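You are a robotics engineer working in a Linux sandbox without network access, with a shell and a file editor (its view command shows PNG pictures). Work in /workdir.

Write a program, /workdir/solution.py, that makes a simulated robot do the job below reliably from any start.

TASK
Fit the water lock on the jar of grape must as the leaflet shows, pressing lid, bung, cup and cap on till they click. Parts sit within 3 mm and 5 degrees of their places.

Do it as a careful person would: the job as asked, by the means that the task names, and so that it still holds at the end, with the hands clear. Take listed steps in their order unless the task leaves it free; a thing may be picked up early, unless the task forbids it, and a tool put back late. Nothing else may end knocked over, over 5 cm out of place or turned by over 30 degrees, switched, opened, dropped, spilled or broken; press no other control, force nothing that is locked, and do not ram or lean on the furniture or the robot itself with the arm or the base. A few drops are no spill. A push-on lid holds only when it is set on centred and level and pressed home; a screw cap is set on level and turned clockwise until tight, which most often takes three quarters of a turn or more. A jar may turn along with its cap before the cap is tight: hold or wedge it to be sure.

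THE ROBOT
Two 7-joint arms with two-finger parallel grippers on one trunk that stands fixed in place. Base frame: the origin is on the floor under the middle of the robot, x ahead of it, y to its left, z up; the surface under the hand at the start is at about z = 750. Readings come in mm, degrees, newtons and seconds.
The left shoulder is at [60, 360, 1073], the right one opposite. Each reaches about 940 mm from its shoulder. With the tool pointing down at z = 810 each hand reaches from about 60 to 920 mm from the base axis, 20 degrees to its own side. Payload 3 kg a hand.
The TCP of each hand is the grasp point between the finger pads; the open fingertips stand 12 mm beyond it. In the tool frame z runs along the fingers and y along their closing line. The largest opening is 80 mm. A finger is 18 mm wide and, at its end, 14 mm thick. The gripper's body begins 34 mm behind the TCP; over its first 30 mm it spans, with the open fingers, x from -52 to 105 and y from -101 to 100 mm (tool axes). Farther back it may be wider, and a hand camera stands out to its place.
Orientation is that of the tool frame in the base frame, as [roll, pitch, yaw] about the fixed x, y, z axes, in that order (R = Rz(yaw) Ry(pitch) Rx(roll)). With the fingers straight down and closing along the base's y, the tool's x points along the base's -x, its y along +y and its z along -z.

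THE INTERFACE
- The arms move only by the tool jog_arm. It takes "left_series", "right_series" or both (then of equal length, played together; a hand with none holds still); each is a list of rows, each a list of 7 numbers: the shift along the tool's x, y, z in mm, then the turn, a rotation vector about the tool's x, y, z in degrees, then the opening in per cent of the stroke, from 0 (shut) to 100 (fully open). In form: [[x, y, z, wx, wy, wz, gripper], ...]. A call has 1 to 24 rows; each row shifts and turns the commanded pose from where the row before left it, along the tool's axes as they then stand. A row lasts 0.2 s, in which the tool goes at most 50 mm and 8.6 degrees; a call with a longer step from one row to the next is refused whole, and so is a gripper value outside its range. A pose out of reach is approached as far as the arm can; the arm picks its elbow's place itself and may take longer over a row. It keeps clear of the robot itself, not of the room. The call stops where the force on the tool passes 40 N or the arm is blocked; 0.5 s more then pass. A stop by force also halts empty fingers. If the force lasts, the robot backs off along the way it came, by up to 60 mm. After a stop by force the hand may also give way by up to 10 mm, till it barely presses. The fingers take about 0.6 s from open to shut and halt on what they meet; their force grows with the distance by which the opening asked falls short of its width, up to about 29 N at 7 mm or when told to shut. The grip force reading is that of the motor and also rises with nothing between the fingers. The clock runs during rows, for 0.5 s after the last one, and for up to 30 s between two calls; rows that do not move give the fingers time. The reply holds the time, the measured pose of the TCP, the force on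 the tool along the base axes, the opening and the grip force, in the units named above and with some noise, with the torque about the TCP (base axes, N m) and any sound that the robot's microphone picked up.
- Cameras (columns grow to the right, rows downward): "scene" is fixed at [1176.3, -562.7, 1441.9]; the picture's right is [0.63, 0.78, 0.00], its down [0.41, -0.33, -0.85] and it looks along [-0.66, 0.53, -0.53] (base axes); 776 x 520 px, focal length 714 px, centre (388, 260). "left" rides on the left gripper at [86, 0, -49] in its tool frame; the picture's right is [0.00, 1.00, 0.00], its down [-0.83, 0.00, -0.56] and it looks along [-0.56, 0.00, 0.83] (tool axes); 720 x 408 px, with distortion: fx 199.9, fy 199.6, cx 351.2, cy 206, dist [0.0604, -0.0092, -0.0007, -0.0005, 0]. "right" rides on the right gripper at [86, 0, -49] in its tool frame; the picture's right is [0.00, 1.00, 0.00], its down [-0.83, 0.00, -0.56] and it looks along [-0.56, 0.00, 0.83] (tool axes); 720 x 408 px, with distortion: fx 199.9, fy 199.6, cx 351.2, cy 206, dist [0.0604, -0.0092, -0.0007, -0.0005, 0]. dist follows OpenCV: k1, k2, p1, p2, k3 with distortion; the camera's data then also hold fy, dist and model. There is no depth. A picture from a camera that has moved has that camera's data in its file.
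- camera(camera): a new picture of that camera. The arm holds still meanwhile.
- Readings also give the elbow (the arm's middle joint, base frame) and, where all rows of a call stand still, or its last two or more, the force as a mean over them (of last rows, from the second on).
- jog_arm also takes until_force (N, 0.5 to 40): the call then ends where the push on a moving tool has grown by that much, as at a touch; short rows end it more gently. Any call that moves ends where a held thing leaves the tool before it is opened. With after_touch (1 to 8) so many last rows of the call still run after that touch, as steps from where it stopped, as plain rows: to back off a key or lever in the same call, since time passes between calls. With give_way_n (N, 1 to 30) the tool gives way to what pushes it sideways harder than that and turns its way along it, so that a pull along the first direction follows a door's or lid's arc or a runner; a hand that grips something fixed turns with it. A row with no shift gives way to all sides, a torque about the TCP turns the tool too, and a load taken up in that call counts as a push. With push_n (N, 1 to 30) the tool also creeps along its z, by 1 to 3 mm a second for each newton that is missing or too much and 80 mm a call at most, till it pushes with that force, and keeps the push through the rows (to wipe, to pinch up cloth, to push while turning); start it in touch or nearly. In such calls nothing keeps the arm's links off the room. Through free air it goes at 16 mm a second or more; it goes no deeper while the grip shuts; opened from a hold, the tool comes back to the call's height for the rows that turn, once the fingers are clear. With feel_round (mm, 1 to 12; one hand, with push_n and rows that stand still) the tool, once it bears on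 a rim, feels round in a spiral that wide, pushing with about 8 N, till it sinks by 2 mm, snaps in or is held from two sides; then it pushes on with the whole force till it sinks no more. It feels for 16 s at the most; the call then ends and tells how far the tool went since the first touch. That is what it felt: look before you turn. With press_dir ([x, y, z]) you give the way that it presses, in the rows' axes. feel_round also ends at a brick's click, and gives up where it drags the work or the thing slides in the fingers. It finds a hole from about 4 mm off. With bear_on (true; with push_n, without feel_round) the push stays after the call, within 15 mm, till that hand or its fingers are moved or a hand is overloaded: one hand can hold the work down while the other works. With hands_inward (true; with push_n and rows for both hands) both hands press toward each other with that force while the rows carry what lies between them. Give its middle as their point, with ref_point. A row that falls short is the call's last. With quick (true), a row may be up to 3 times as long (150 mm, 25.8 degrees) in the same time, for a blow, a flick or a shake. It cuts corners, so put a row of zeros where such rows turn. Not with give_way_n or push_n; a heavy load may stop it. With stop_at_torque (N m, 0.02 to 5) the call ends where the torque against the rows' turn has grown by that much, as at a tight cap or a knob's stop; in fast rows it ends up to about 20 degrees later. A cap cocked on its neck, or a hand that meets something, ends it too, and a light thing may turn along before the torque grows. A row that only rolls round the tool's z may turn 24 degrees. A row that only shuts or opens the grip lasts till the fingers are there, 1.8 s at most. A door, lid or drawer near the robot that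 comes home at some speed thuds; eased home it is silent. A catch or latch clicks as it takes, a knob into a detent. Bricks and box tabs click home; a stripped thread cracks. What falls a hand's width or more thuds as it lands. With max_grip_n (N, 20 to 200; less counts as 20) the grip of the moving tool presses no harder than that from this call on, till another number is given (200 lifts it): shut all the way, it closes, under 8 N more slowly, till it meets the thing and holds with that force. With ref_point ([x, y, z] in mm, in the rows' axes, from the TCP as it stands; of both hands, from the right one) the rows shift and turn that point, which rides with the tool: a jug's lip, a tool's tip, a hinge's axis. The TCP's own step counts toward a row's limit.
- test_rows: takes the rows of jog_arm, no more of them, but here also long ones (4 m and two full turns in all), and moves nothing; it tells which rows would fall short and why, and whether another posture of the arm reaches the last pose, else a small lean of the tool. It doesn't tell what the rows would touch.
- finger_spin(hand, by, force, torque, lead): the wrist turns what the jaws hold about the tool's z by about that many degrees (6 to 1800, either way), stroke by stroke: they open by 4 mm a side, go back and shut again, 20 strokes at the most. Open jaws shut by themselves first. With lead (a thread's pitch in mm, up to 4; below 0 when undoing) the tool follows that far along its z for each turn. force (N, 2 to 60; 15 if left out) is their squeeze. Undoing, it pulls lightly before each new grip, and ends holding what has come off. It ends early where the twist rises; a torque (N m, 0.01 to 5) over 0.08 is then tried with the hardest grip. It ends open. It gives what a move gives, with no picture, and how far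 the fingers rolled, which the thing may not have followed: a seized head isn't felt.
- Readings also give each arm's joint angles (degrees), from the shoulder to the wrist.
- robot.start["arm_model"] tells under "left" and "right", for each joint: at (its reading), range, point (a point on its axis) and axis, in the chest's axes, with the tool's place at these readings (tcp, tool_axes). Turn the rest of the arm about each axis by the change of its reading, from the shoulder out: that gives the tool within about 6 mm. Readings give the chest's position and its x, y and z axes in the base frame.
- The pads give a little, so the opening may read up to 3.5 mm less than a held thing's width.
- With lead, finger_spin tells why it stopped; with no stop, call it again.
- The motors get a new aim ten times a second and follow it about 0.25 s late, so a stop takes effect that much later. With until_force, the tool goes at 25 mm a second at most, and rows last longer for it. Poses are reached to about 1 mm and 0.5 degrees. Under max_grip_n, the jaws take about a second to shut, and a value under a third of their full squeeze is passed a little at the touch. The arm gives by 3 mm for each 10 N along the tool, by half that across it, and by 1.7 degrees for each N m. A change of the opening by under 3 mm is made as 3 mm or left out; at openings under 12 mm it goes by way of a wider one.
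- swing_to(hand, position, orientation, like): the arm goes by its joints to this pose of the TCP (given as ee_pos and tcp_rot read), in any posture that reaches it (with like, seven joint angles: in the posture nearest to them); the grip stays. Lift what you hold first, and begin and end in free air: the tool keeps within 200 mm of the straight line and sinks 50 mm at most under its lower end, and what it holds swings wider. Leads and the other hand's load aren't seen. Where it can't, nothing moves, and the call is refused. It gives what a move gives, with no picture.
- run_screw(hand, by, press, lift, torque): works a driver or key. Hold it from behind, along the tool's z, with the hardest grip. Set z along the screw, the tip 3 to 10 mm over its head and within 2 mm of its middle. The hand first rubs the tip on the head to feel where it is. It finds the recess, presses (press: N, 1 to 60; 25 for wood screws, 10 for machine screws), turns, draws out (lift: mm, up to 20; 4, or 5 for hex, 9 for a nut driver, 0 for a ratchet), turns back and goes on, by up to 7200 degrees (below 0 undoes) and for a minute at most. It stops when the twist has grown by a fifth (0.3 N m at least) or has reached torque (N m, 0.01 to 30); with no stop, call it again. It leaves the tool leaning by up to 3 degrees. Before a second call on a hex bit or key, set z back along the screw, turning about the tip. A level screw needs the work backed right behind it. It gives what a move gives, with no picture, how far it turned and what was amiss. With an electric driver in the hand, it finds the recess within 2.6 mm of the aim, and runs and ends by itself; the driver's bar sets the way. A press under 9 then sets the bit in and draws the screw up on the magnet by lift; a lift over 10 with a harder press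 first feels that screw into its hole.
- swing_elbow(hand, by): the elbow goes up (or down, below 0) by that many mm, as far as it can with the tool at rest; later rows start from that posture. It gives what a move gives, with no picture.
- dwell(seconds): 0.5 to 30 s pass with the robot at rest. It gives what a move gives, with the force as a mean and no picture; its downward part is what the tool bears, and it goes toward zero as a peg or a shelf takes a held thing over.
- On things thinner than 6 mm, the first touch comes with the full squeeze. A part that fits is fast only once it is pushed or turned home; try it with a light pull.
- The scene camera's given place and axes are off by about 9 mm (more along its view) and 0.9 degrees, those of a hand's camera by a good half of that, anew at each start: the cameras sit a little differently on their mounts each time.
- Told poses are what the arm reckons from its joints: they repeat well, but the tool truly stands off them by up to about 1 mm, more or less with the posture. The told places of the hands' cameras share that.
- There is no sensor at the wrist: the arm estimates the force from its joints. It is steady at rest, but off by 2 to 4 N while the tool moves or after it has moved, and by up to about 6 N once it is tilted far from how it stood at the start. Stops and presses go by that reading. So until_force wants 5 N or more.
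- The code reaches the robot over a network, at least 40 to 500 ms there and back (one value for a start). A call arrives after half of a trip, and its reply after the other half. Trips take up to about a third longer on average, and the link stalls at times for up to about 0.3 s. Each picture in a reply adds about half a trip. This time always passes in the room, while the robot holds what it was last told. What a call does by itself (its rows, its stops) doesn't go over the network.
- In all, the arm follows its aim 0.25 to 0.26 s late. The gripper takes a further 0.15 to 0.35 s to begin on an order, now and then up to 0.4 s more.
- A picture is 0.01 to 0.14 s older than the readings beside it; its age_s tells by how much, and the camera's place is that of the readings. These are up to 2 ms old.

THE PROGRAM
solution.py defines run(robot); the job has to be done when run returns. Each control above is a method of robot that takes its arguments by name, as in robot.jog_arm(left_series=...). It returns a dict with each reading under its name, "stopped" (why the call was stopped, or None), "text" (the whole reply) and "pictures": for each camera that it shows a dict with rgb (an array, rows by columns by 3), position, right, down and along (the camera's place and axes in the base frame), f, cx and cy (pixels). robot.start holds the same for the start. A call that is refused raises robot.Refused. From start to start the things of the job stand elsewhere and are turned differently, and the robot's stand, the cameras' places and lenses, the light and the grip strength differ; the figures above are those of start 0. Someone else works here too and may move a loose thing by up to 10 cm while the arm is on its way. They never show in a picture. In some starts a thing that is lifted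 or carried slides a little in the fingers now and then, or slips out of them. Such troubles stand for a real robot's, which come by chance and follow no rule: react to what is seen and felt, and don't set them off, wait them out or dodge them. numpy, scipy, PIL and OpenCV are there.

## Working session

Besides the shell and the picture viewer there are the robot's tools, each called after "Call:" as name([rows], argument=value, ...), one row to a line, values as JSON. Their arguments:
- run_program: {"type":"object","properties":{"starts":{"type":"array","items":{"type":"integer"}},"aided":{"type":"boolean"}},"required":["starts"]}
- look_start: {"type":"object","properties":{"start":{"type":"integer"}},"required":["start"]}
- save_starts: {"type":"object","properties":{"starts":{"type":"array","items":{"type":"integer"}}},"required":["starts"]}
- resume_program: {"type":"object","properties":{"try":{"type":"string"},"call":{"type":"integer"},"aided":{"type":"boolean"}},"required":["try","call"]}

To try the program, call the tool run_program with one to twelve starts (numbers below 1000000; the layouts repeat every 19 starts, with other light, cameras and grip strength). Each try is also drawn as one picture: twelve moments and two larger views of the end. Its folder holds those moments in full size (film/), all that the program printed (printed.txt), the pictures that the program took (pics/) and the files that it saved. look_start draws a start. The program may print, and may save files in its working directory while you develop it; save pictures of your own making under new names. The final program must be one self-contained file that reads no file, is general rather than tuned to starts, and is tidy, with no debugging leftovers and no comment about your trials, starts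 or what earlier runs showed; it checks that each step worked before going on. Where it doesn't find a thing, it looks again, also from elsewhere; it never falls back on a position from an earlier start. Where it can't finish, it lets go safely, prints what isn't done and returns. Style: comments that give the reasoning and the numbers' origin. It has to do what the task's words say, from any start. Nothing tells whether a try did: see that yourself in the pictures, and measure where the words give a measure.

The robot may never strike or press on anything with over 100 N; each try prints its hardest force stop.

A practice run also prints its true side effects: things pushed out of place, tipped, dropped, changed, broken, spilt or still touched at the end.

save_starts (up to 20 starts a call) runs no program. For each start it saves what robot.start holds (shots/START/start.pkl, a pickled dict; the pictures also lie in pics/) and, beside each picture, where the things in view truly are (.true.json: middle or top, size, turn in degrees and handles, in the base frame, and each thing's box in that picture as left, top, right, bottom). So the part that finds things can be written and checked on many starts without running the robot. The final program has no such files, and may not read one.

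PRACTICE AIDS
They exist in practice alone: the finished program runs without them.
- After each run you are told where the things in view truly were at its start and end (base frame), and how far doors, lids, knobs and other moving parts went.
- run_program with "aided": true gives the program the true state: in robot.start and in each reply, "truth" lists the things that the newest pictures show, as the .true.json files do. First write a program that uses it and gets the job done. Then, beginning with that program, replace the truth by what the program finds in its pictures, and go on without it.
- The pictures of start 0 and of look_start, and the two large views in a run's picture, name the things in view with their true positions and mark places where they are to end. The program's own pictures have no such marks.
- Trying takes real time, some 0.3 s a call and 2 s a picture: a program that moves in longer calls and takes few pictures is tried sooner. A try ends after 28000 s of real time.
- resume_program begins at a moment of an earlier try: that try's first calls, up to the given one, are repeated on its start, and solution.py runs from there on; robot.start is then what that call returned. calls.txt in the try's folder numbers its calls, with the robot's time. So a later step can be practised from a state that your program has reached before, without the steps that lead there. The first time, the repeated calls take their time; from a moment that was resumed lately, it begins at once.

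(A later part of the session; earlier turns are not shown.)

Call:
run_program(starts=[312,313,314,315,316,317,318,319,320,321,322,323])

```text
start 312: the program ran to its end; ended at 381 s after 318 calls; force stops 0; side effects: none; picture: runs/040_start312/film.png
truly, at the start (base frame, mm): water lock bell middle [715.0, -200.0, 778.0], turned 178.0 degrees; collared lid middle [563.0, -284.0, 772.0], turned -81.0 degrees; rubber bung middle [635.0, 38.0, 771.0], turned 103.0 degrees; water lock cup middle [517.0, 87.0, 779.0], turned -76.0 degrees; vented cap middle [679.0, -29.0, 765.0], turned -111.0 degrees; jar of grape must middle [570.0, -75.0, 840.0], turned 90.0 degrees; water lock leaflet middle [319.0, -369.0, 883.0], turned 92.0 degrees; wine board middle [590.0, -75.0, 768.0], turned 90.0 degrees
truly, at the end (base frame, mm): water lock bell middle [571.0, -74.0, 979.0], turned -106.0 degrees; collared lid middle [571.0, -75.0, 928.0], turned -156.0 degrees; rubber bung middle [571.0, -75.0, 941.0], turned 154.0 degrees; water lock cup middle [571.0, -75.0, 969.0], turned 48.0 degrees; vented cap middle [571.0, -75.0, 1006.0], turned -35.0 degrees; water lock leaflet middle [319.0, -369.0, 883.0], turned 92.0 degrees
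The lid is fitted.
The bung is fitted.
The cup is fitted.
The bell is fitted.
The cap is fitted.
The water lock is fitted.

start 313: the program ran to its end; ended at 593 s after 411 calls; force stops 0; side effects: none; picture: runs/040_start313/film.png
truly, at the start (base frame, mm): water lock bell middle [533.0, 112.0, 778.0], turned 51.0 degrees; collared lid middle [678.0, 160.0, 772.0], turned -85.0 degrees; rubber bung middle [609.0, -167.0, 771.0], turned -22.0 degrees; water lock cup middle [759.0, -168.0, 779.0], turned -175.0 degrees; vented cap middle [523.0, -122.0, 763.0], turned -142.0 degrees; jar of grape must middle [680.0, -25.0, 840.0], turned -90.0 degrees; wine board middle [660.0, -25.0, 768.0], turned -90.0 degrees
truly, at the end (base frame, mm): water lock bell middle [679.0, -25.0, 979.0], turned 96.0 degrees; collared lid middle [680.0, -25.0, 928.0], turned -177.0 degrees; rubber bung middle [680.0, -25.0, 941.0], turned -1.0 degrees; water lock cup middle [680.0, -25.0, 969.0], turned -50.0 degrees; vented cap middle [680.0, -25.0, 1007.0], turned -105.0 degrees
The lid is fitted.
The bung is fitted.
The cup is fitted.
The bell is fitted.
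Trouble: the cap is not where it was seen.
Trouble: the lift of the cap stopped in row 6 (left hand): the held thing left the tool; the commanded pose is now the measured one.
The cap is fitted.
The water lock is fitted.

start 314: the program ran to its end; ended at 410 s after 334 calls; force stops 0; side effects: none; picture: runs/040_start314/film.png
truly, at the start (base frame, mm): water lock bell middle [715.0, 168.0, 761.0], turned 177.0 degrees; collared lid middle [559.0, -276.0, 772.0], turned 141.0 degrees; rubber bung middle [663.0, -145.0, 771.0], turned 161.0 degrees; water lock cup middle [567.0, 162.0, 773.0], turned 125.0 degrees; vented cap middle [630.0, 95.0, 765.0], turned 90.0 degrees; water lock leaflet middle [306.0, -342.0, 883.0], turned 90.0 degrees; jar of grape must middle [570.0, -75.0, 840.0], turned 90.0 degrees; wine board middle [590.0, -75.0, 768.0], turned 90.0 degrees
truly, at the end (base frame, mm): water lock bell middle [570.0, -75.0, 979.0], turned -122.0 degrees; collared lid middle [570.0, -75.0, 928.0], turned 137.0 degrees; rubber bung middle [570.0, -75.0, 941.0], turned 68.0 degrees; water lock cup middle [570.0, -75.0, 969.0], turned 45.0 degrees; vented cap middle [570.0, -75.0, 1006.0], turned 90.0 degrees; water lock leaflet middle [306.0, -342.0, 883.0], turned 90.0 degrees
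The lid is fitted.
The bung is fitted.
The cup is fitted.
The bell is fitted.
The cap is fitted.
The water lock is fitted.

start 315: the program ran to its end; ended at 502 s after 386 calls; force stops 0; side effects: none; picture: runs/040_start315/film.png
truly, at the start (base frame, mm): water lock bell middle [735.0, 68.0, 778.0], turned -177.0 degrees; collared lid middle [731.0, 158.0, 772.0], turned 177.0 degrees; rubber bung middle [648.0, 56.0, 771.0], turned -78.0 degrees; water lock cup middle [774.0, -190.0, 779.0], turned 45.0 degrees; vented cap middle [647.0, -116.0, 765.0], turned 12.0 degrees; jar of grape must middle [780.0, -25.0, 840.0], turned -90.0 degrees
truly, at the end (base frame, mm): water lock bell middle [780.0, -24.0, 979.0], turned -133.0 degrees; collared lid middle [780.0, -25.0, 928.0], turned 164.0 degrees; rubber bung middle [780.0, -25.0, 941.0], turned -67.0 degrees; water lock cup middle [780.0, -25.0, 969.0], turned 157.0 degrees; vented cap middle [780.0, -25.0, 1006.0], turned 69.0 degrees
Moving the cup to a better place.
The lid is fitted.
The bung is fitted.
The cup is fitted.
The bell is fitted.
The cap is fitted.
The water lock is fitted.

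start 316: the program ran to its end; ended at 474 s after 396 calls; force stops 0; side effects: none; picture: runs/040_start316/film.png
truly, at the start (base frame, mm): water lock bell middle [708.0, -60.0, 778.0], turned 66.0 degrees; collared lid middle [553.0, -209.0, 772.0], turned 78.0 degrees; rubber bung middle [689.0, -135.0, 771.0], turned -53.0 degrees; water lock cup middle [486.0, 114.0, 779.0], turned -178.0 degrees; vented cap middle [707.0, 114.0, 765.0], turned 63.0 degrees; water lock leaflet middle [328.0, -274.0, 883.0], turned 87.0 degrees; jar of grape must middle [570.0, -25.0, 840.0], turned 90.0 degrees; wine board middle [590.0, -25.0, 768.0], turned 90.0 degrees
truly, at the end (base frame, mm): water lock bell middle [570.0, -25.0, 979.0], turned 111.0 degrees; collared lid middle [570.0, -25.0, 928.0], turned 63.0 degrees; rubber bung middle [570.0, -25.0, 941.0], turned 170.0 degrees; water lock cup middle [570.0, -25.0, 969.0], turned -52.0 degrees; vented cap middle [570.0, -25.0, 1006.0], turned -57.0 degrees; water lock leaflet middle [328.0, -274.0, 883.0], turned 87.0 degrees
Moving the cup to a better place.
The lid is fitted.
The bung is fitted.
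The cup is fitted.
The bell is fitted.
The cap is fitted.
The water lock is fitted.

start 317: the program ran to its end; ended at 403 s after 324 calls; force stops 0; side effects: none; picture: runs/040_start317/film.png
truly, at the start (base frame, mm): water lock bell middle [531.0, 54.0, 778.0], turned 102.0 degrees; collared lid middle [704.0, 184.0, 772.0], turned -116.0 degrees; rubber bung middle [514.0, -47.0, 765.0], turned 107.0 degrees; water lock cup middle [765.0, -158.0, 779.0], turned -151.0 degrees; vented cap middle [639.0, -152.0, 765.0], turned -89.0 degrees; jar of grape must middle [680.0, -25.0, 840.0], turned -90.0 degrees; water lock leaflet middle [921.0, 223.0, 883.0], turned -94.0 degrees; wine board middle [660.0, -25.0, 768.0], turned -90.0 degrees
truly, at the end (base frame, mm): water lock bell middle [681.0, -25.0, 979.0], turned -14.0 degrees; collared lid middle [680.0, -25.0, 928.0], turned -161.0 degrees; rubber bung middle [680.0, -25.0, 941.0], turned -75.0 degrees; water lock cup middle [680.0, -25.0, 969.0], turned -50.0 degrees; vented cap middle [680.0, -25.0, 1007.0], turned -63.0 degrees
The lid is fitted.
The bung is fitted.
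The cup is fitted.
The bell is fitted.
The cap is fitted.
The water lock is fitted.

start 318: the program ran to its end; ended at 448 s after 319 calls; force stops 0; side effects: none; picture: runs/040_start318/film.png
truly, at the start (base frame, mm): water lock bell middle [626.0, 108.0, 778.0], turned -88.0 degrees; collared lid middle [551.0, -245.0, 771.0], turned -93.0 degrees; rubber bung middle [547.0, -155.0, 771.0], turned 29.0 degrees; water lock cup middle [462.0, 164.0, 779.0], turned -85.0 degrees; vented cap middle [671.0, -38.0, 765.0], turned 108.0 degrees; water lock leaflet middle [324.0, -361.0, 883.0], turned 91.0 degrees; jar of grape must middle [570.0, -25.0, 840.0], turned 90.0 degrees; wine board middle [590.0, -25.0, 768.0], turned 90.0 degrees
truly, at the end (base frame, mm): water lock bell middle [571.0, -25.0, 979.0], turned -72.0 degrees; collared lid middle [571.0, -25.0, 928.0], turned 27.0 degrees; rubber bung middle [571.0, -25.0, 941.0], turned 15.0 degrees; water lock cup middle [571.0, -25.0, 969.0], turned 57.0 degrees; vented cap middle [571.0, -25.0, 1007.0], turned 124.0 degrees; water lock leaflet middle [324.0, -361.0, 883.0], turned 91.0 degrees
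The lid is fitted.
The bung is fitted.
The cup is fitted.
The bell is fitted.
The cap is fitted.
The water lock is fitted.

start 319: the program ran to its end; ended at 954 s after 619 calls; force stops 0; side effects: none; picture: runs/040_start319/film.png
truly, at the start (base frame, mm): water lock bell middle [689.0, 88.0, 778.0], turned 29.0 degrees; collared lid middle [583.0, -221.0, 772.0], turned 151.0 degrees; rubber bung middle [719.0, -210.0, 771.0], turned 5.0 degrees; water lock cup middle [606.0, 291.0, 771.0], turned -113.0 degrees; vented cap middle [659.0, 151.0, 765.0], turned 71.0 degrees; jar of grape must middle [620.0, -25.0, 840.0], turned 90.0 degrees; water lock leaflet middle [382.0, -298.0, 883.0], turned 94.0 degrees; wine board middle [640.0, -25.0, 768.0], turned 90.0 degrees
truly, at the end (base frame, mm): water lock bell middle [621.0, -26.0, 979.0], turned 37.0 degrees; collared lid middle [621.0, -25.0, 928.0], turned 150.0 degrees; rubber bung middle [621.0, -25.0, 941.0], turned -150.0 degrees; water lock cup middle [621.0, -25.0, 969.0], turned 140.0 degrees; vented cap middle [621.0, -25.0, 1006.0], turned 101.0 degrees; water lock leaflet middle [382.0, -298.0, 883.0], turned 94.0 degrees
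The lid is fitted.
Trouble: the bung is not where it was seen.
The bung is fitted.
Trouble: the fingers met something on their way to the cup.
Trouble: a swing stopped (left hand): the held thing left the tool; the commanded pose is now the measured one.
Trouble: a swing stopped (left hand): the held thing left the tool; the commanded pose is now the measured one.
Moving the cup to a better place.
Trouble: a swing stopped (right hand): the held thing left the tool; the commanded pose is now the measured one.
The cup is fitted.
The bell is fitted.
The cap is fitted.
The water lock is fitted.

start 320: the program ran to its end; ended at 541 s after 386 calls; force stops 0; side effects: none; picture: runs/040_start320/film.png
truly, at the start (base frame, mm): water lock bell middle [744.0, 84.0, 761.0], turned 104.0 degrees; collared lid middle [587.0, -333.0, 772.0], turned 3.0 degrees; rubber bung middle [661.0, -234.0, 771.0], turned -134.0 degrees; water lock cup middle [530.0, 114.0, 773.0], turned 125.0 degrees; vented cap middle [643.0, 89.0, 764.0], turned -48.0 degrees; water lock leaflet middle [335.0, -456.0, 883.0], turned 89.0 degrees; jar of grape must middle [570.0, -125.0, 840.0], turned 90.0 degrees
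truly, at the end (base frame, mm): water lock bell middle [570.0, -126.0, 979.0], turned -107.0 degrees; collared lid middle [570.0, -125.0, 928.0], turned 18.0 degrees; rubber bung middle [570.0, -125.0, 941.0], turned 87.0 degrees; water lock cup middle [570.0, -125.0, 969.0], turned 60.0 degrees; vented cap middle [570.0, -125.0, 1007.0], turned -172.0 degrees; water lock leaflet middle [335.0, -456.0, 883.0], turned 89.0 degrees
Moving the bell to a better place.
The lid is fitted.
The bung is fitted.
The cup is fitted.
The bell is fitted.
The cap is fitted.
The water lock is fitted.

start 321: the program ran to its end; ended at 526 s after 423 calls; force stops 0; side effects: none; picture: runs/040_start321/film.png
truly, at the start (base frame, mm): water lock bell middle [595.0, -3.0, 778.0], turned -110.0 degrees; collared lid middle [693.0, 148.0, 772.0], turned 161.0 degrees; rubber bung middle [504.0, 143.0, 765.0], turned -80.0 degrees; water lock cup middle [779.0, -198.0, 779.0], turned 34.0 degrees; vented cap middle [520.0, -145.0, 763.0], turned 86.0 degrees; jar of grape must middle [680.0, -25.0, 840.0], turned -90.0 degrees; wine board middle [660.0, -25.0, 768.0], turned -90.0 degrees
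truly, at the end (base frame, mm): water lock bell middle [681.0, -25.0, 979.0], turned -66.0 degrees; collared lid middle [680.0, -25.0, 928.0], turned 71.0 degrees; rubber bung middle [680.0, -25.0, 941.0], turned -18.0 degrees; water lock cup middle [680.0, -25.0, 969.0], turned -108.0 degrees; vented cap middle [680.0, -25.0, 1007.0], turned 55.0 degrees
The lid is fitted.
Trouble: the jaws read 0 mm: they don't hold the bung.
The bung is fitted.
The cup is fitted.
The bell is fitted.
The cap is fitted.
The water lock is fitted.

start 322: the program ran to its end; ended at 473 s after 386 calls; force stops 0; side effects: none; picture: runs/040_start322/film.png
truly, at the start (base frame, mm): water lock bell middle [645.0, -193.0, 778.0], turned 72.0 degrees; collared lid middle [702.0, 176.0, 772.0], turned -178.0 degrees; rubber bung middle [553.0, 179.0, 771.0], turned -180.0 degrees; water lock cup middle [848.0, -205.0, 771.0], turned 121.0 degrees; vented cap middle [540.0, 118.0, 765.0], turned -162.0 degrees; jar of grape must middle [680.0, -25.0, 840.0], turned -90.0 degrees; wine board middle [660.0, -25.0, 768.0], turned -90.0 degrees
truly, at the end (base frame, mm): water lock bell middle [681.0, -26.0, 979.0], turned 121.0 degrees; collared lid middle [680.0, -25.0, 928.0], turned 108.0 degrees; rubber bung middle [680.0, -25.0, 941.0], turned 165.0 degrees; water lock cup middle [680.0, -25.0, 969.0], turned 131.0 degrees; vented cap middle [680.0, -25.0, 1007.0], turned -162.0 degrees
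Moving the cup to a better place.
The lid is fitted.
The bung is fitted.
The cup is fitted.
The bell is fitted.
The cap is fitted.
The water lock is fitted.

start 323: the program ran to its end; ended at 464 s after 370 calls; force stops 0; side effects: none; picture: runs/040_start323/film.png
truly, at the start (base frame, mm): water lock bell middle [674.0, -134.0, 778.0], turned -10.0 degrees; collared lid middle [574.0, -192.0, 771.0], turned -3.0 degrees; rubber bung middle [609.0, -74.0, 771.0], turned -29.0 degrees; water lock cup middle [483.0, 224.0, 779.0], turned 100.0 degrees; vented cap middle [678.0, 237.0, 765.0], turned -122.0 degrees; jar of grape must middle [570.0, 25.0, 840.0], turned 90.0 degrees; wine board middle [590.0, 25.0, 768.0], turned 90.0 degrees; water lock leaflet middle [327.0, -226.0, 883.0], turned 95.0 degrees
truly, at the end (base frame, mm): water lock bell middle [571.0, 26.0, 979.0], turned 20.0 degrees; collared lid middle [571.0, 25.0, 928.0], turned 166.0 degrees; rubber bung middle [571.0, 25.0, 941.0], turned -76.0 degrees; water lock cup middle [571.0, 25.0, 969.0], turned 2.0 degrees; vented cap middle [571.0, 25.0, 1006.0], turned 121.0 degrees
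Moving the cup to a better place.
The lid is fitted.
The bung is fitted.
The cup is fitted.
The bell is fitted.
The cap is fitted.
The water lock is fitted.
```

```bash
cd /workdir; cmp solution.py dev/final_v4.py && echo same; wc -l solution.py; cd dev; python t_end.py 040; ls ../runs | tail -15
```

```text
same
2031 solution.py
037_start311
038_start258
039_start260
040_start312
040_start313
040_start314
040_start315
040_start316
040_start317
040_start318
040_start319
040_start320
040_start321
040_start322
040_start323
```

View /workdir/dev/v.png

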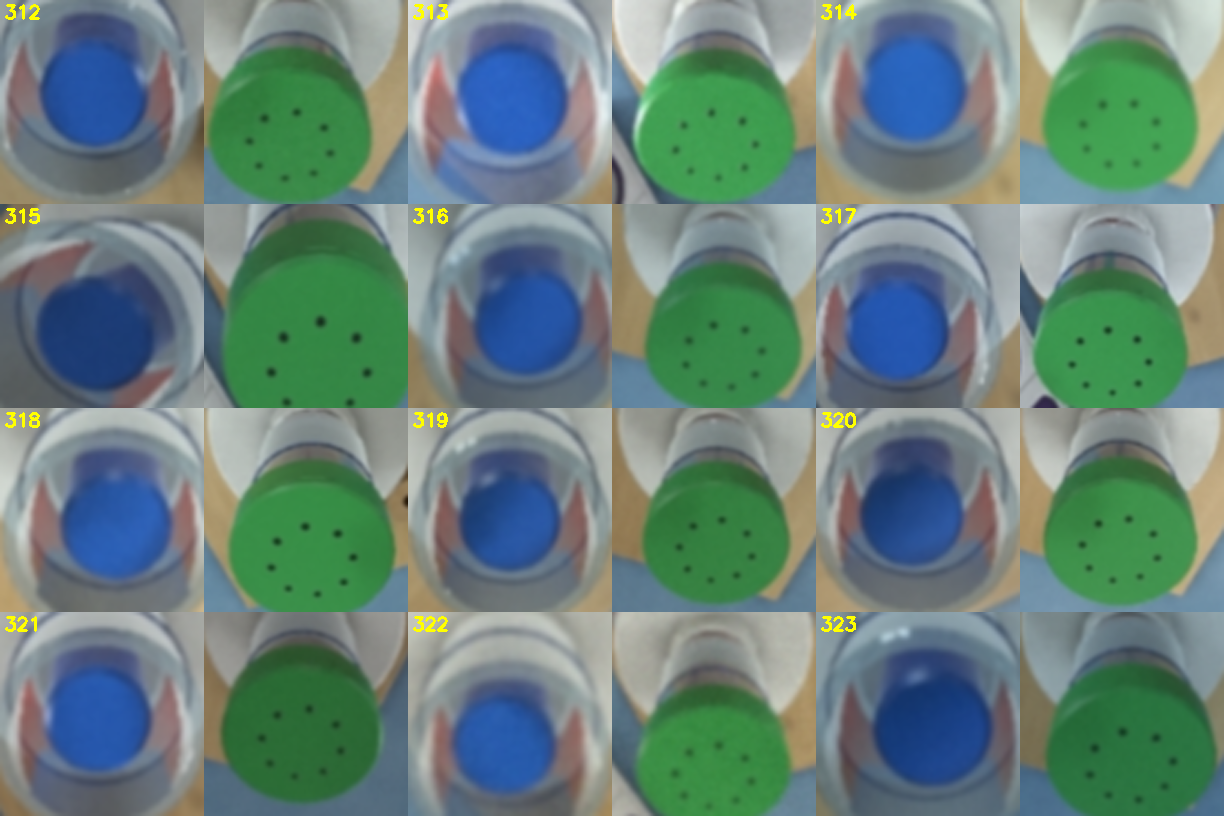

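View /workdir/runs/040_start319/film.png

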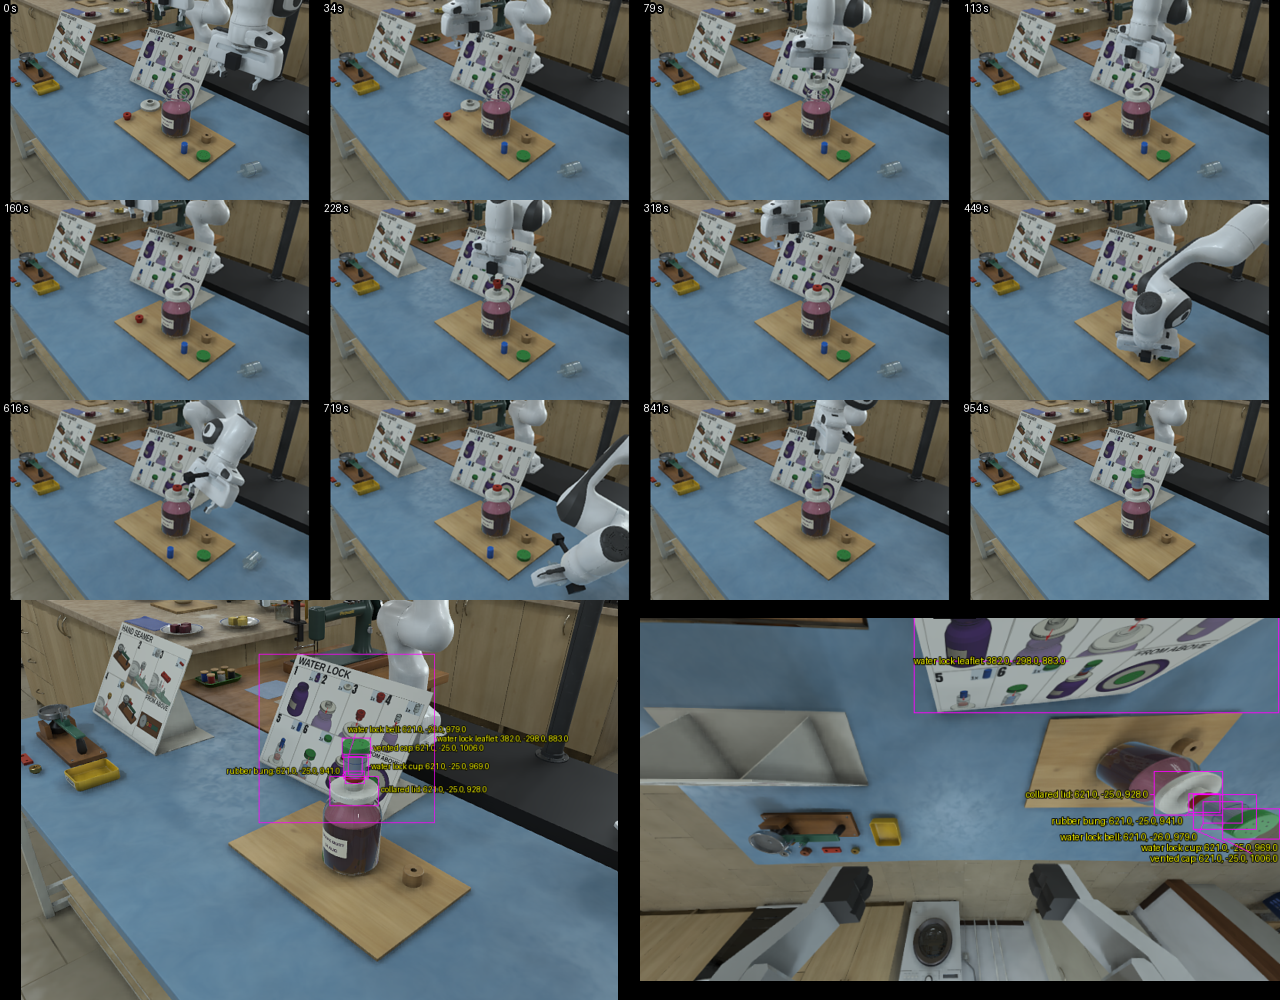

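```bash
cd /workdir; ls runs/040_start319; cat runs/040_start319/printed.txt; cat runs/040_start319/calls.txt | cut -c1-200 | head -220
```

```text
calls.txt
film
film.png
pics
printed.txt
solution.py
The lid is fitted.
Trouble: the bung is not where it was seen.
The bung is fitted.
Trouble: the fingers met something on their way to the cup.
Trouble: a swing stopped (left hand): the held thing left the tool; the commanded pose is now the measured one.
Trouble: a swing stopped (left hand): the held thing left the tool; the commanded pose is now the measured one.
Moving the cup to a better place.
Trouble: a swing stopped (right hand): the held thing left the tool; the commanded pose is now the measured one.
The cup is fitted.
The bell is fitted.
The cap is fitted.
The water lock is fitted.
1 2.7 s swing_to
2 4.3 s swing_to
3 5.4 s jog_arm
4 6.4 s jog_arm
5 6.7 s camera
6 10.0 s swing_to
7 11.0 s jog_arm
8 12.0 s jog_arm
9 12.4 s camera
10 15.2 s swing_to
11 16.2 s jog_arm
12 17.2 s jog_arm
13 17.6 s camera
14 20.1 s swing_to
15 22.5 s swing_to
16 24.9 s swing_to
17 26.4 s swing_to
18 28.2 s jog_arm
19 29.2 s jog_arm
20 29.5 s camera
21 32.8 s swing_to
22 33.8 s jog_arm
23 34.8 s jog_arm
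24 35.0 s camera
25 37.9 s swing_to
26 38.9 s jog_arm
27 39.9 s jog_arm
28 40.2 s camera
29 57.3 s swing_to
30 58.5 s jog_arm
31 59.5 s jog_arm
32 59.8 s camera
33 62.2 s jog_arm
34 62.5 s camera
35 64.6 s jog_arm
36 65.6 s jog_arm
37 65.9 s camera
38 68.1 s jog_arm
39 69.1 s jog_arm
40 72.3 s jog_arm
41 73.3 s jog_arm
42 74.3 s jog_arm
43 74.6 s camera
44 76.6 s swing_to
45 78.5 s swing_to
46 79.8 s jog_arm
47 80.8 s jog_arm
48 81.9 s jog_arm
49 82.9 s jog_arm
50 84.0 s jog_arm
51 84.3 s camera
52 86.0 s jog_arm
53 87.1 s jog_arm
54 88.1 s jog_arm
55 89.1 s jog_arm
56 90.1 s jog_arm
57 91.2 s jog_arm
58 91.5 s camera
59 92.8 s jog_arm
60 93.9 s jog_arm
61 95.0 s jog_arm
62 95.2 s camera
63 96.4 s jog_arm
64 97.4 s jog_arm
65 98.4 s jog_arm
66 99.5 s jog_arm
67 101.4 s jog_arm
68 103.8 s jog_arm
69 106.0 s jog_arm
70 107.0 s jog_arm
71 108.8 s jog_arm
72 111.1 s swing_to
73 112.7 s jog_arm
74 113.7 s jog_arm
75 114.0 s camera
76 117.0 s swing_to
77 118.0 s jog_arm
78 119.1 s jog_arm
79 119.4 s camera
80 122.2 s swing_to
81 124.0 s swing_to
82 125.2 s jog_arm
83 126.2 s jog_arm
84 126.5 s camera
85 128.9 s jog_arm
86 129.3 s camera
87 132.7 s jog_arm
88 134.5 s swing_to
89 136.5 s swing_to
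90 138.3 s swing_to
91 140.1 s swing_to
92 141.0 s jog_arm
93 142.0 s jog_arm
94 142.3 s camera
95 145.6 s swing_to
96 146.7 s jog_arm
97 147.7 s jog_arm
98 148.1 s camera
99 150.9 s swing_to
100 151.9 s jog_arm
101 153.0 s jog_arm
102 153.3 s camera
103 155.8 s swing_to
104 158.3 s swing_to
105 160.0 s swing_to
106 162.3 s swing_to
107 164.3 s jog_arm
108 165.3 s jog_arm
109 165.6 s camera
110 168.9 s swing_to
111 169.9 s jog_arm
112 171.0 s jog_arm
113 171.3 s camera
114 174.1 s swing_to
115 175.1 s jog_arm
116 176.2 s jog_arm
117 176.5 s camera
118 184.5 s swing_to
119 185.9 s jog_arm
120 187.0 s jog_arm
121 187.3 s camera
122 189.6 s jog_arm
123 189.9 s camera
124 191.9 s jog_arm
125 193.0 s jog_arm
126 194.0 s jog_arm
127 195.0 s jog_arm
128 196.1 s jog_arm
129 196.4 s camera
130 198.8 s jog_arm
131 199.8 s jog_arm
132 203.0 s jog_arm
133 204.0 s jog_arm
134 205.0 s jog_arm
135 205.3 s camera
136 207.4 s swing_to
137 210.3 s swing_to
138 213.2 s swing_to
139 214.4 s jog_arm
140 215.5 s jog_arm
141 216.6 s jog_arm
142 217.7 s jog_arm
143 218.7 s jog_arm
144 219.0 s camera
145 220.7 s jog_arm
146 221.7 s jog_arm
147 222.8 s jog_arm
148 223.8 s jog_arm
149 224.1 s camera
150 226.4 s jog_arm
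151 227.4 s jog_arm
152 228.4 s jog_arm
153 228.7 s camera
154 230.0 s jog_arm
155 231.1 s jog_arm
156 232.1 s jog_arm
157 233.1 s jog_arm
158 236.2 s jog_arm
159 238.6 s jog_arm
160 241.0 s jog_arm
161 242.8 s jog_arm
162 244.0 s jog_arm
163 245.8 s jog_arm
164 247.4 s swing_to
165 248.8 s jog_arm
166 249.8 s jog_arm
167 250.1 s camera
168 253.2 s swing_to
169 254.2 s jog_arm
170 255.2 s jog_arm
171 255.6 s camera
172 258.5 s swing_to
173 261.1 s swing_to
174 264.1 s swing_to
175 266.9 s swing_to
176 268.3 s jog_arm
177 269.3 s jog_arm
178 269.7 s camera
179 272.3 s jog_arm
180 272.6 s camera
181 274.9 s jog_arm
182 278.1 s jog_arm
183 281.0 s swing_to
184 284.0 s swing_to
185 286.4 s swing_to
186 288.1 s swing_to
187 290.2 s jog_arm
188 291.2 s jog_arm
189 291.6 s camera
190 294.9 s swing_to
191 296.0 s jog_arm
192 297.0 s jog_arm
193 297.3 s camera
194 300.2 s swing_to
195 301.2 s jog_arm
196 302.2 s jog_arm
197 302.5 s camera
198 305.0 s swing_to
199 307.3 s swing_to
200 309.6 s swing_to
201 311.9 s swing_to
202 313.7 s jog_arm
203 314.8 s jog_arm
204 315.0 s camera
205 318.4 s swing_to
206 319.4 s jog_arm
207 320.4 s jog_arm
208 320.7 s camera
209 323.5 s swing_to
210 324.5 s jog_arm
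211 325.5 s jog_arm
212 325.8 s camera
213 334.3 s swing_to
214 336.8 s swing_to
215 339.8 s swing_to
216 342.7 s swing_to
217 344.2 s swing_to
218 345.6 s jog_arm
219 346.6 s jog_arm
220 346.9 s camera
```

```bash
cd /workdir; sed -n 220,520p runs/040_start319/calls.txt | awk '{printf "%s:%s:%s  ", $1,$2,$4} END{print ""}'; ls runs/040_start319/pics | grep png | tr '\n' ' '; ls runs/040_start319/film; ls dev; wc -l dev/p*.py
```

```text
220:346.9:camera  221:349.6:jog_arm  222:349.9:camera  223:351.8:jog_arm  224:352.8:jog_arm  225:353.8:jog_arm  226:354.9:jog_arm  227:355.9:jog_arm  228:356.2:camera  229:358.3:jog_arm  230:359.3:jog_arm  231:362.5:jog_arm  232:363.5:jog_arm  233:364.6:jog_arm  234:364.9:camera  235:367.3:swing_to  236:369.1:swing_to  237:372.4:jog_arm  238:374.8:swing_to  239:377.2:swing_to  240:378.9:swing_to  241:380.5:swing_to  242:382.1:jog_arm  243:383.1:jog_arm  244:383.4:camera  245:386.6:swing_to  246:387.7:jog_arm  247:388.6:jog_arm  248:389.0:camera  249:391.9:swing_to  250:392.9:jog_arm  251:393.9:jog_arm  252:394.2:camera  253:396.7:swing_to  254:399.1:swing_to  255:401.4:swing_to  256:403.1:swing_to  257:404.8:jog_arm  258:405.8:jog_arm  259:406.1:camera  260:409.4:swing_to  261:410.4:jog_arm  262:411.4:jog_arm  263:411.7:camera  264:414.4:swing_to  265:415.4:jog_arm  266:416.4:jog_arm  267:416.7:camera  268:425.7:swing_to  269:428.9:swing_to  270:431.0:swing_to  271:433.7:swing_to  272:435.9:jog_arm  273:437.0:jog_arm  274:437.3:camera  275:439.7:jog_arm  276:440.0:camera  277:442.1:jog_arm  278:443.1:jog_arm  279:444.2:jog_arm  280:445.2:jog_arm  281:446.2:jog_arm  282:446.5:camera  283:448.7:jog_arm  284:449.6:jog_arm  285:452.9:jog_arm  286:454.0:jog_arm  287:455.1:jog_arm  288:455.3:camera  289:458.0:swing_to  290:461.2:jog_arm  291:463.7:swing_to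  292:465.5:swing_to  293:467.3:swing_to  294:469.7:swing_to  295:472.1:jog_arm  296:473.1:jog_arm  297:473.4:camera  298:476.6:swing_to  299:477.7:jog_arm  300:478.7:jog_arm  301:479.0:camera  302:481.9:swing_to  303:482.9:jog_arm  304:483.9:jog_arm  305:484.2:camera  306:486.8:swing_to  307:489.2:swing_to  308:490.7:swing_to  309:492.4:swing_to  310:493.4:jog_arm  311:494.4:jog_arm  312:494.8:camera  313:498.0:swing_to  314:499.0:jog_arm  315:500.0:jog_arm  316:500.3:camera  317:503.1:swing_to  318:504.1:jog_arm  319:505.1:jog_arm  320:505.4:camera  321:515.7:swing_to  322:518.1:swing_to  323:520.4:swing_to  324:522.8:swing_to  325:525.0:swing_to  326:526.4:jog_arm  327:527.4:jog_arm  328:527.7:camera  329:530.1:jog_arm  330:530.4:camera  331:532.5:jog_arm  332:533.5:jog_arm  333:534.5:jog_arm  334:535.5:jog_arm  335:536.5:jog_arm  336:536.8:camera  337:538.9:jog_arm  338:539.9:jog_arm  339:543.1:jog_arm  340:544.0:jog_arm  341:545.0:jog_arm  342:545.4:camera  343:547.4:swing_to  344:549.2:swing_to  345:550.2:jog_arm  346:551.3:jog_arm  347:551.6:camera  348:554.7:jog_arm  349:557.2:jog_arm  350:558.4:jog_arm  351:559.4:jog_arm  352:561.2:jog_arm  353:564.1:swing_to  354:566.9:swing_to  355:569.4:swing_to  356:571.0:swing_to  357:573.1:jog_arm  358:574.1:jog_arm  359:574.5:camera  360:577.8:swing_to  361:578.8:jog_arm  362:579.8:jog_arm  363:580.1:camera  364:582.9:swing_to  365:584.0:jog_arm  366:585.0:jog_arm  367:585.3:camera  368:587.8:swing_to  369:590.1:swing_to  370:592.4:swing_to  371:594.1:swing_to  372:595.9:jog_arm  373:596.9:jog_arm  374:597.2:camera  375:600.4:swing_to  376:601.5:jog_arm  377:602.5:jog_arm  378:602.9:camera  379:605.7:swing_to  380:606.7:jog_arm  381:607.7:jog_arm  382:608.0:camera  383:616.1:swing_to  384:617.7:swing_to  385:618.9:jog_arm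  386:619.9:jog_arm  387:620.3:camera  388:622.7:jog_arm  389:623.0:camera  390:625.0:jog_arm  391:626.0:jog_arm  392:627.0:jog_arm  393:628.0:jog_arm  394:629.0:jog_arm  395:629.3:camera  396:631.9:jog_arm  397:632.9:jog_arm  398:636.1:jog_arm  399:637.1:jog_arm  400:638.2:jog_arm  401:638.5:camera  402:641.0:swing_to  403:644.2:jog_arm  404:646.1:swing_to  405:648.9:swing_to  406:650.5:swing_to  407:652.1:swing_to  408:653.1:jog_arm  409:654.2:jog_arm  410:654.5:camera  411:657.8:swing_to  412:658.8:jog_arm  413:659.8:jog_arm  414:660.1:camera  415:662.9:swing_to  416:663.9:jog_arm  417:664.9:jog_arm  418:665.2:camera  419:667.7:swing_to  420:670.2:swing_to  421:672.5:swing_to  422:674.2:swing_to  423:676.7:jog_arm  424:677.7:jog_arm  425:678.0:camera  426:681.3:swing_to  427:682.3:jog_arm  428:683.3:jog_arm  429:683.6:camera  430:686.4:swing_to  431:687.4:jog_arm  432:688.4:jog_arm  433:688.8:camera  434:697.8:swing_to  435:700.2:swing_to  436:702.2:swing_to  437:704.3:swing_to  438:705.7:jog_arm  439:706.7:jog_arm  440:707.0:camera  441:709.4:jog_arm  442:709.7:camera  443:711.7:jog_arm  444:712.0:camera  445:714.1:jog_arm  446:715.1:jog_arm  447:718.3:jog_arm  448:719.3:jog_arm  449:720.3:jog_arm  450:720.6:camera  451:724.1:swing_to  452:727.0:swing_to  453:728.2:swing_to  454:729.7:jog_arm  455:730.8:jog_arm  456:731.9:jog_arm  457:732.2:camera  458:734.1:jog_arm  459:735.1:jog_arm  460:736.1:jog_arm  461:737.1:jog_arm  462:738.1:jog_arm  463:738.4:camera  464:739.9:jog_arm  465:740.9:jog_arm  466:742.0:jog_arm  467:742.3:camera  468:744.0:jog_arm  469:745.0:jog_arm  470:746.0:jog_arm  471:747.0:jog_arm  472:748.9:jog_arm  473:751.3:jog_arm  474:753.7:jog_arm  475:756.1:jog_arm  476:757.9:jog_arm  477:758.9:jog_arm  478:760.7:jog_arm  479:762.9:swing_to  480:765.7:swing_to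  481:769.2:swing_to  482:770.6:jog_arm  483:771.6:jog_arm  484:771.9:camera  485:774.9:swing_to  486:775.9:jog_arm  487:777.0:jog_arm  488:777.3:camera  489:781.1:swing_to  490:782.7:swing_to  491:785.1:swing_to  492:786.2:swing_to  493:787.7:jog_arm  494:788.7:jog_arm  495:789.0:camera  496:791.5:jog_arm  497:791.8:camera  498:793.8:jog_arm  499:794.8:jog_arm  500:795.8:jog_arm  501:796.9:jog_arm  502:798.1:jog_arm  503:798.4:camera  504:800.8:jog_arm  505:801.8:jog_arm  506:805.0:jog_arm  507:806.0:jog_arm  508:807.0:jog_arm  509:807.3:camera  510:809.5:swing_to  511:811.3:swing_to  512:813.1:swing_to  513:814.3:swing_to  514:815.6:jog_arm  515:816.6:jog_arm  516:817.6:jog_arm  517:817.9:camera  518:819.4:jog_arm  519:820.4:jog_arm  520:821.5:jog_arm  
000_left.png 000_right.png 000_scene.png 006_left.png 011_left.png 016_left.png 025_right.png 030_right.png 035_right.png 040_right.png 042_right.png 046_right.png 054_right.png 064_right.png 072_right.png 077_right.png 093_right.png 098_right.png 104_right.png 106_right.png 116_left.png 120_left.png 125_left.png 133_right.png 138_right.png 142_right.png 147_right.png 149_right.png 156_right.png 162_right.png 173_right.png 178_right.png 183_right.png 198_right.png 203_right.png 211_left.png 213_left.png 223_left.png 227_left.png 232_left.png 239_right.png 244_right.png 248_right.png 257_left.png 259_left.png 266_left.png 272_left.png 283_left.png 287_left.png 291_left.png 299_right.png 303_right.png 307_right.png 315_left.png 317_left.png 323_left.png 330_left.png 340_left.png 344_left.png 348_left.png 355_right.png 360_right.png 364_right.png 373_left.png 375_left.png 381_left.png 387_left.png 392_left.png 405_left.png 409_left.png 414_left.png 421_right.png 425_right.png 429_right.png 435_right.png 437_right.png 443_right.png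 449_right.png 459_left.png 463_left.png 467_left.png 474_right.png 479_right.png 483_right.png 490_left.png 492_left.png 494_left.png 501_left.png 508_left.png 514_left.png 518_left.png 536_left.png 540_left.png 547_left.png 549_left.png 556_left.png 562_left.png 570_left.png 574_left.png 578_left.png 595_left.png 599_left.png 606_left.png 608_left.png 614_left.png 620_left.png 628_left.png 632_left.png 637_left.png 650_left.png 654_left.png 669_left.png 673_left.png 00_0s.png
01_34s.png
02_79s.png
03_113s.png
04_160s.png
05_228s.png
06_318s.png
07_449s.png
08_616s.png
09_719s.png
10_841s.png
11_954s.png
__pycache__
a.txt
b.txt
base.py
build.sh
data.py
e1.py
e2.py
e3.py
e4.py
final_v1.py
final_v3.py
final_v4.py
leaf.png
m0.png
m1.png
m2.png
m3.png
m4.png
mont.py
p1.py
p2.py
p3.py
p4.py
p5.py
p6.py
p7.py
p8.py
parts.png
rec.py
replay.py
scenes.pkl
t_cap.py
t_cap2.py
t_caps.py
t_close.py
t_col.py
t_col2.py
t_crop.py
t_dbg.py
t_end.py
t_ends.py
t_ev.py
t_feel.py
t_find.py
t_fit.py
t_hand.py
t_hand2.py
t_held.py
t_insp.py
t_job.py
t_kill.py
t_leaf.py
t_leaf2.py
t_leaf3.py
t_leaf4.py
t_lvl.py
t_margin.py
t_meet.py
t_mem.py
t_nudge.py
t_onlevel.txt
t_overlay.py
t_page.py
t_pics.py
t_plan.py
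t_pops.py
t_press.py
t_raw.py
t_run.py
t_scene.py
t_shape.py
t_show.py
t_slide.py
t_slip.py
t_sq.py
t_sq2.py
t_top.py
t_vote.py
t_why.py
t_why2.py
t_x.py
t_y.py
t_z.py
v.png
v2.png
with.sh
x_flip.py
x_off.py
x_probe.py
x_rec.py
x_skip.py
x_survey.py
    96 dev/p1.py
   188 dev/p2.py
   130 dev/p3.py
   225 dev/p4.py
   295 dev/p5.py
   244 dev/p6.py
   135 dev/p7.py
   710 dev/p8.py
  2023 total
```

```bash
cd /workdir; grep -n "^def \|^class \|^    def " solution.py
```

```text
25:def unit(v):
29:def pose(rotation=np.eye(3), position=(0, 0, 0)):
36:def shift(v):
40:def turn(axis, degrees):
47:def moved(T, v):
52:def apply(T, points):
59:def angle_between(a, b):
63:def tool_down(yaw, tilt):
68:def roll_pitch_yaw(T):
76:def blend(A, B, count):
84:def gap_between(A, B):
90:def ring(radius, z, count=16):
95:def disc(radius, z):
127:class Round:
130:    def __init__(self, name, T):
136:    def axis(self):
140:    def middle(self):
144:    def top(self):
147:    def at(self, T):
150:    def flipped(self):
153:    def distance(self, points):
163:    def hides(self, eye, points, grow=0.0):
181:    def corners(self):
190:    def edges(self, eye, spacing):
216:    def balls(self):
222:    def lowest(self):
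229:class Block:
232:    def __init__(self, name, T, section, width):
241:    def middle(self):
244:    def at(self, T):
247:    def distance(self, points):
257:    def hides(self, eye, points, grow=0.0):
263:    def edges(self, eye, spacing):
277:def board_at(T):
282:def leaflet_at(T):
296:def other(hand):
300:def grid_of_balls(xs, ys, zs, radius):
304:def finger_balls(gap):
313:def hand_balls(hand):
324:class Arm:
327:    def __init__(self, hand, start):
339:    def forward(self, q):
348:    def jacobian(self, q):
354:    def solve(self, goals, q, steps=12, centre=0.0):
372:    def seeds(self, goals, swivel):
385:    def strain(self, q):
391:    def balls(self, q):
407:def clearance(centres, radii, things):
420:class Trouble(Exception):
424:class NoWay(Trouble):
428:class Balls:
432:    def __init__(self, centres, radii):
435:    def distance(self, points):
441:class Driver:
447:    def __init__(self, robot):
455:    def tool(self, hand):
459:    def joints(self, hand):
462:    def gap(self, hand):
465:    def grips(self, hand, name):
469:    def call(self, control, **arguments):
483:    def idle_arm(self, hand, parked=False):
492:    def hand_room(hand, tools, things, gap, load=None):
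501:    def link_room(self, hand, q, things):
506:    def postures(self, hand, goals, things):
517:    def posture_cost(self, hand, q, met, things):
523:    def follow(self, hand, q, waypoints, things):
532:    def jog(self, hand, rows, **options):
540:    def still(self, hand, count):
543:    def line(self, hand, goal, step=25.0, **options):
553:    def settle(self, hand, goal, within=0.35):
564:    def jaws(self, hand, gap):
569:    def press(self, hand, newtons, rows, **options):
574:    def way_room(self, hand, corners, things):
583:    def find_way(self, hand, goal, things):
619:    def travel(self, hand, goal, things):
632:    def park(self, hand, things):
636:    def bring(self, hand, goal, things):
645:def chroma_of(rgb):
651:def ramp(value, zero, one):
655:class Lens:
658:    def __init__(self):
665:class View:
668:    def __init__(self, picture, lens, tool=None, gap=80.0):
681:    def camera(self):
685:    def eye(self):
688:    def holding(self, part):
694:    def to_pixels(self, p):
705:    def project(self, points):
708:    def rays(self, pixels):
713:    def sample(self, image, pixels):
721:    def free(self):
741:    def sees(self, points, things=(), grow=2.0):
748:    def table_colour(self):
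754:    def colour(self):
761:    def tint(self, name, pixels):
790:def match_edges(view, thing, things, reach):
815:    def both_sides(values, by):
840:class Guess:
845:    def __init__(self, things, mm, degrees, held=False):
853:    def seen_in(self, view):
856:    def step(self, change):
863:def small_motion(change):
867:def fit(guesses, views, others=(), reaches=(5, 3, 2, 1.5), calibrate=False):
927:def track(things, views, others, degrees):
945:def votes(name, views, things, points):
953:def slide(name, views, things, centre, half, cell, shapes):
966:    def mean(p):
973:def best_of(places, scores):
978:def find_jar(views, lidded):
986:def find_board(views, things, near):
987:    def frame(grow):
998:def find_holder(views, things, board):
1008:def find_leaflet(views, things, near):
1011:    def page(u, y):
1035:def resting_ways(name, leans, grounds):
1050:def laid(part, lean, ground):
1058:def at_rest(part, board):
1074:def teeters(part, board):
1082:def end_for_end(part, views, things):
1101:def right_way_round(part, views, things):
1105:def find_near(ways, views, things, centre, half):
1129:def find_part(name, views, things, near):
1146:def find_perched(name, views, stack):
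1155:def fit_in_hand(part, view, first):
1161:    def tried(x, z, pitch, freedom, reaches):
1168:    def merit(guess):
1195:def some(grips, which):
1199:def cheapest_per(groups, costs):
1205:def want(room, least, enough):
1210:def all_grips(name):
1227:def seating_grips(name, seat, stack):
1242:def holds(driver, hand, part, grips, things):
1288:def carries(driver, takes, grips, goal, things):
1300:def meeting(driver, giver, grip, things):
1335:def flat_ways(name):
1344:class Job:
1345:    def __init__(self, robot):
1363:    def next(self):
1366:    def around(self, *left_out):
1369:    def seat(self, name, rise=0.0):
1372:    def goal(self, name):
1376:    def stack(self, turn_of=None):
1381:    def entry(self, name):
1385:    def keep_stack(self, guess):
1391:    def look(self, hand):
1397:    def look_from(self, hand, eyes, target, yaw, things):
1417:    def look_down_on(self, top, eyes):
1428:    def survey(self, centre):
1446:    def take_stock(self):
1468:    def find_jar_again(self):
1477:    def fit_fixtures(self, board, guesses, views, reaches):
1486:    def find_fixtures(self, views):
1503:    def find_loose(self, names, views, centre):
1515:    def look_into_bell(self):
1535:    def takes(self, part, grips, things):
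1538:    def direct_carries(self, part):
1546:    def free_places(self, part, ways):
1571:    def better_place(self, part, takes, grips, cost_now):
1585:    def measure_loose(self, name, hand, views):
1594:    def take(self, name, hold):
1614:    def note_load(self, hand, part):
1622:    def lift(self, hand):
1632:    def check_grip(self, hand, name):
1637:    def measure_held(self, hand, first=False, least=0.5):
1652:    def leaves(self, hand, goal):
1658:    def tool_for(self, hand, goal, like):
1663:    def let_go(self, hand):
1670:    def put_down(self, place, hold):
1679:    def set_aside(self, hand):
1688:    def relocate(self, name, ways):
1704:    def prepare(self, name):
1712:    def turn_over(self, name):
1724:    def hand_over(self, giver, taker):
1749:    def fetch(self, name):
1763:    def reaches(self, hand, tool):
1771:    def aim(self, name, hold):
1803:    def press_till_click(self, hand):
1809:    def press_home(self, name, hold):
1834:    def drop_in(self, name, hold):
1848:    def fit_held(self, hand):
1858:    def offset(self, part):
1863:    def inspect(self, part, least, survey=()):
1886:    def touch_top(self, part, gap, aside):
1910:    def press_from_above(self, part):
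1918:    def nudge(self, bell):
1930:    def finish(self, name):
1965:    def step(self):
1983:    def back_off(self):
1994:    def run(self):
2013:    def wind_up(self, lost):
2030:def run(robot):
```

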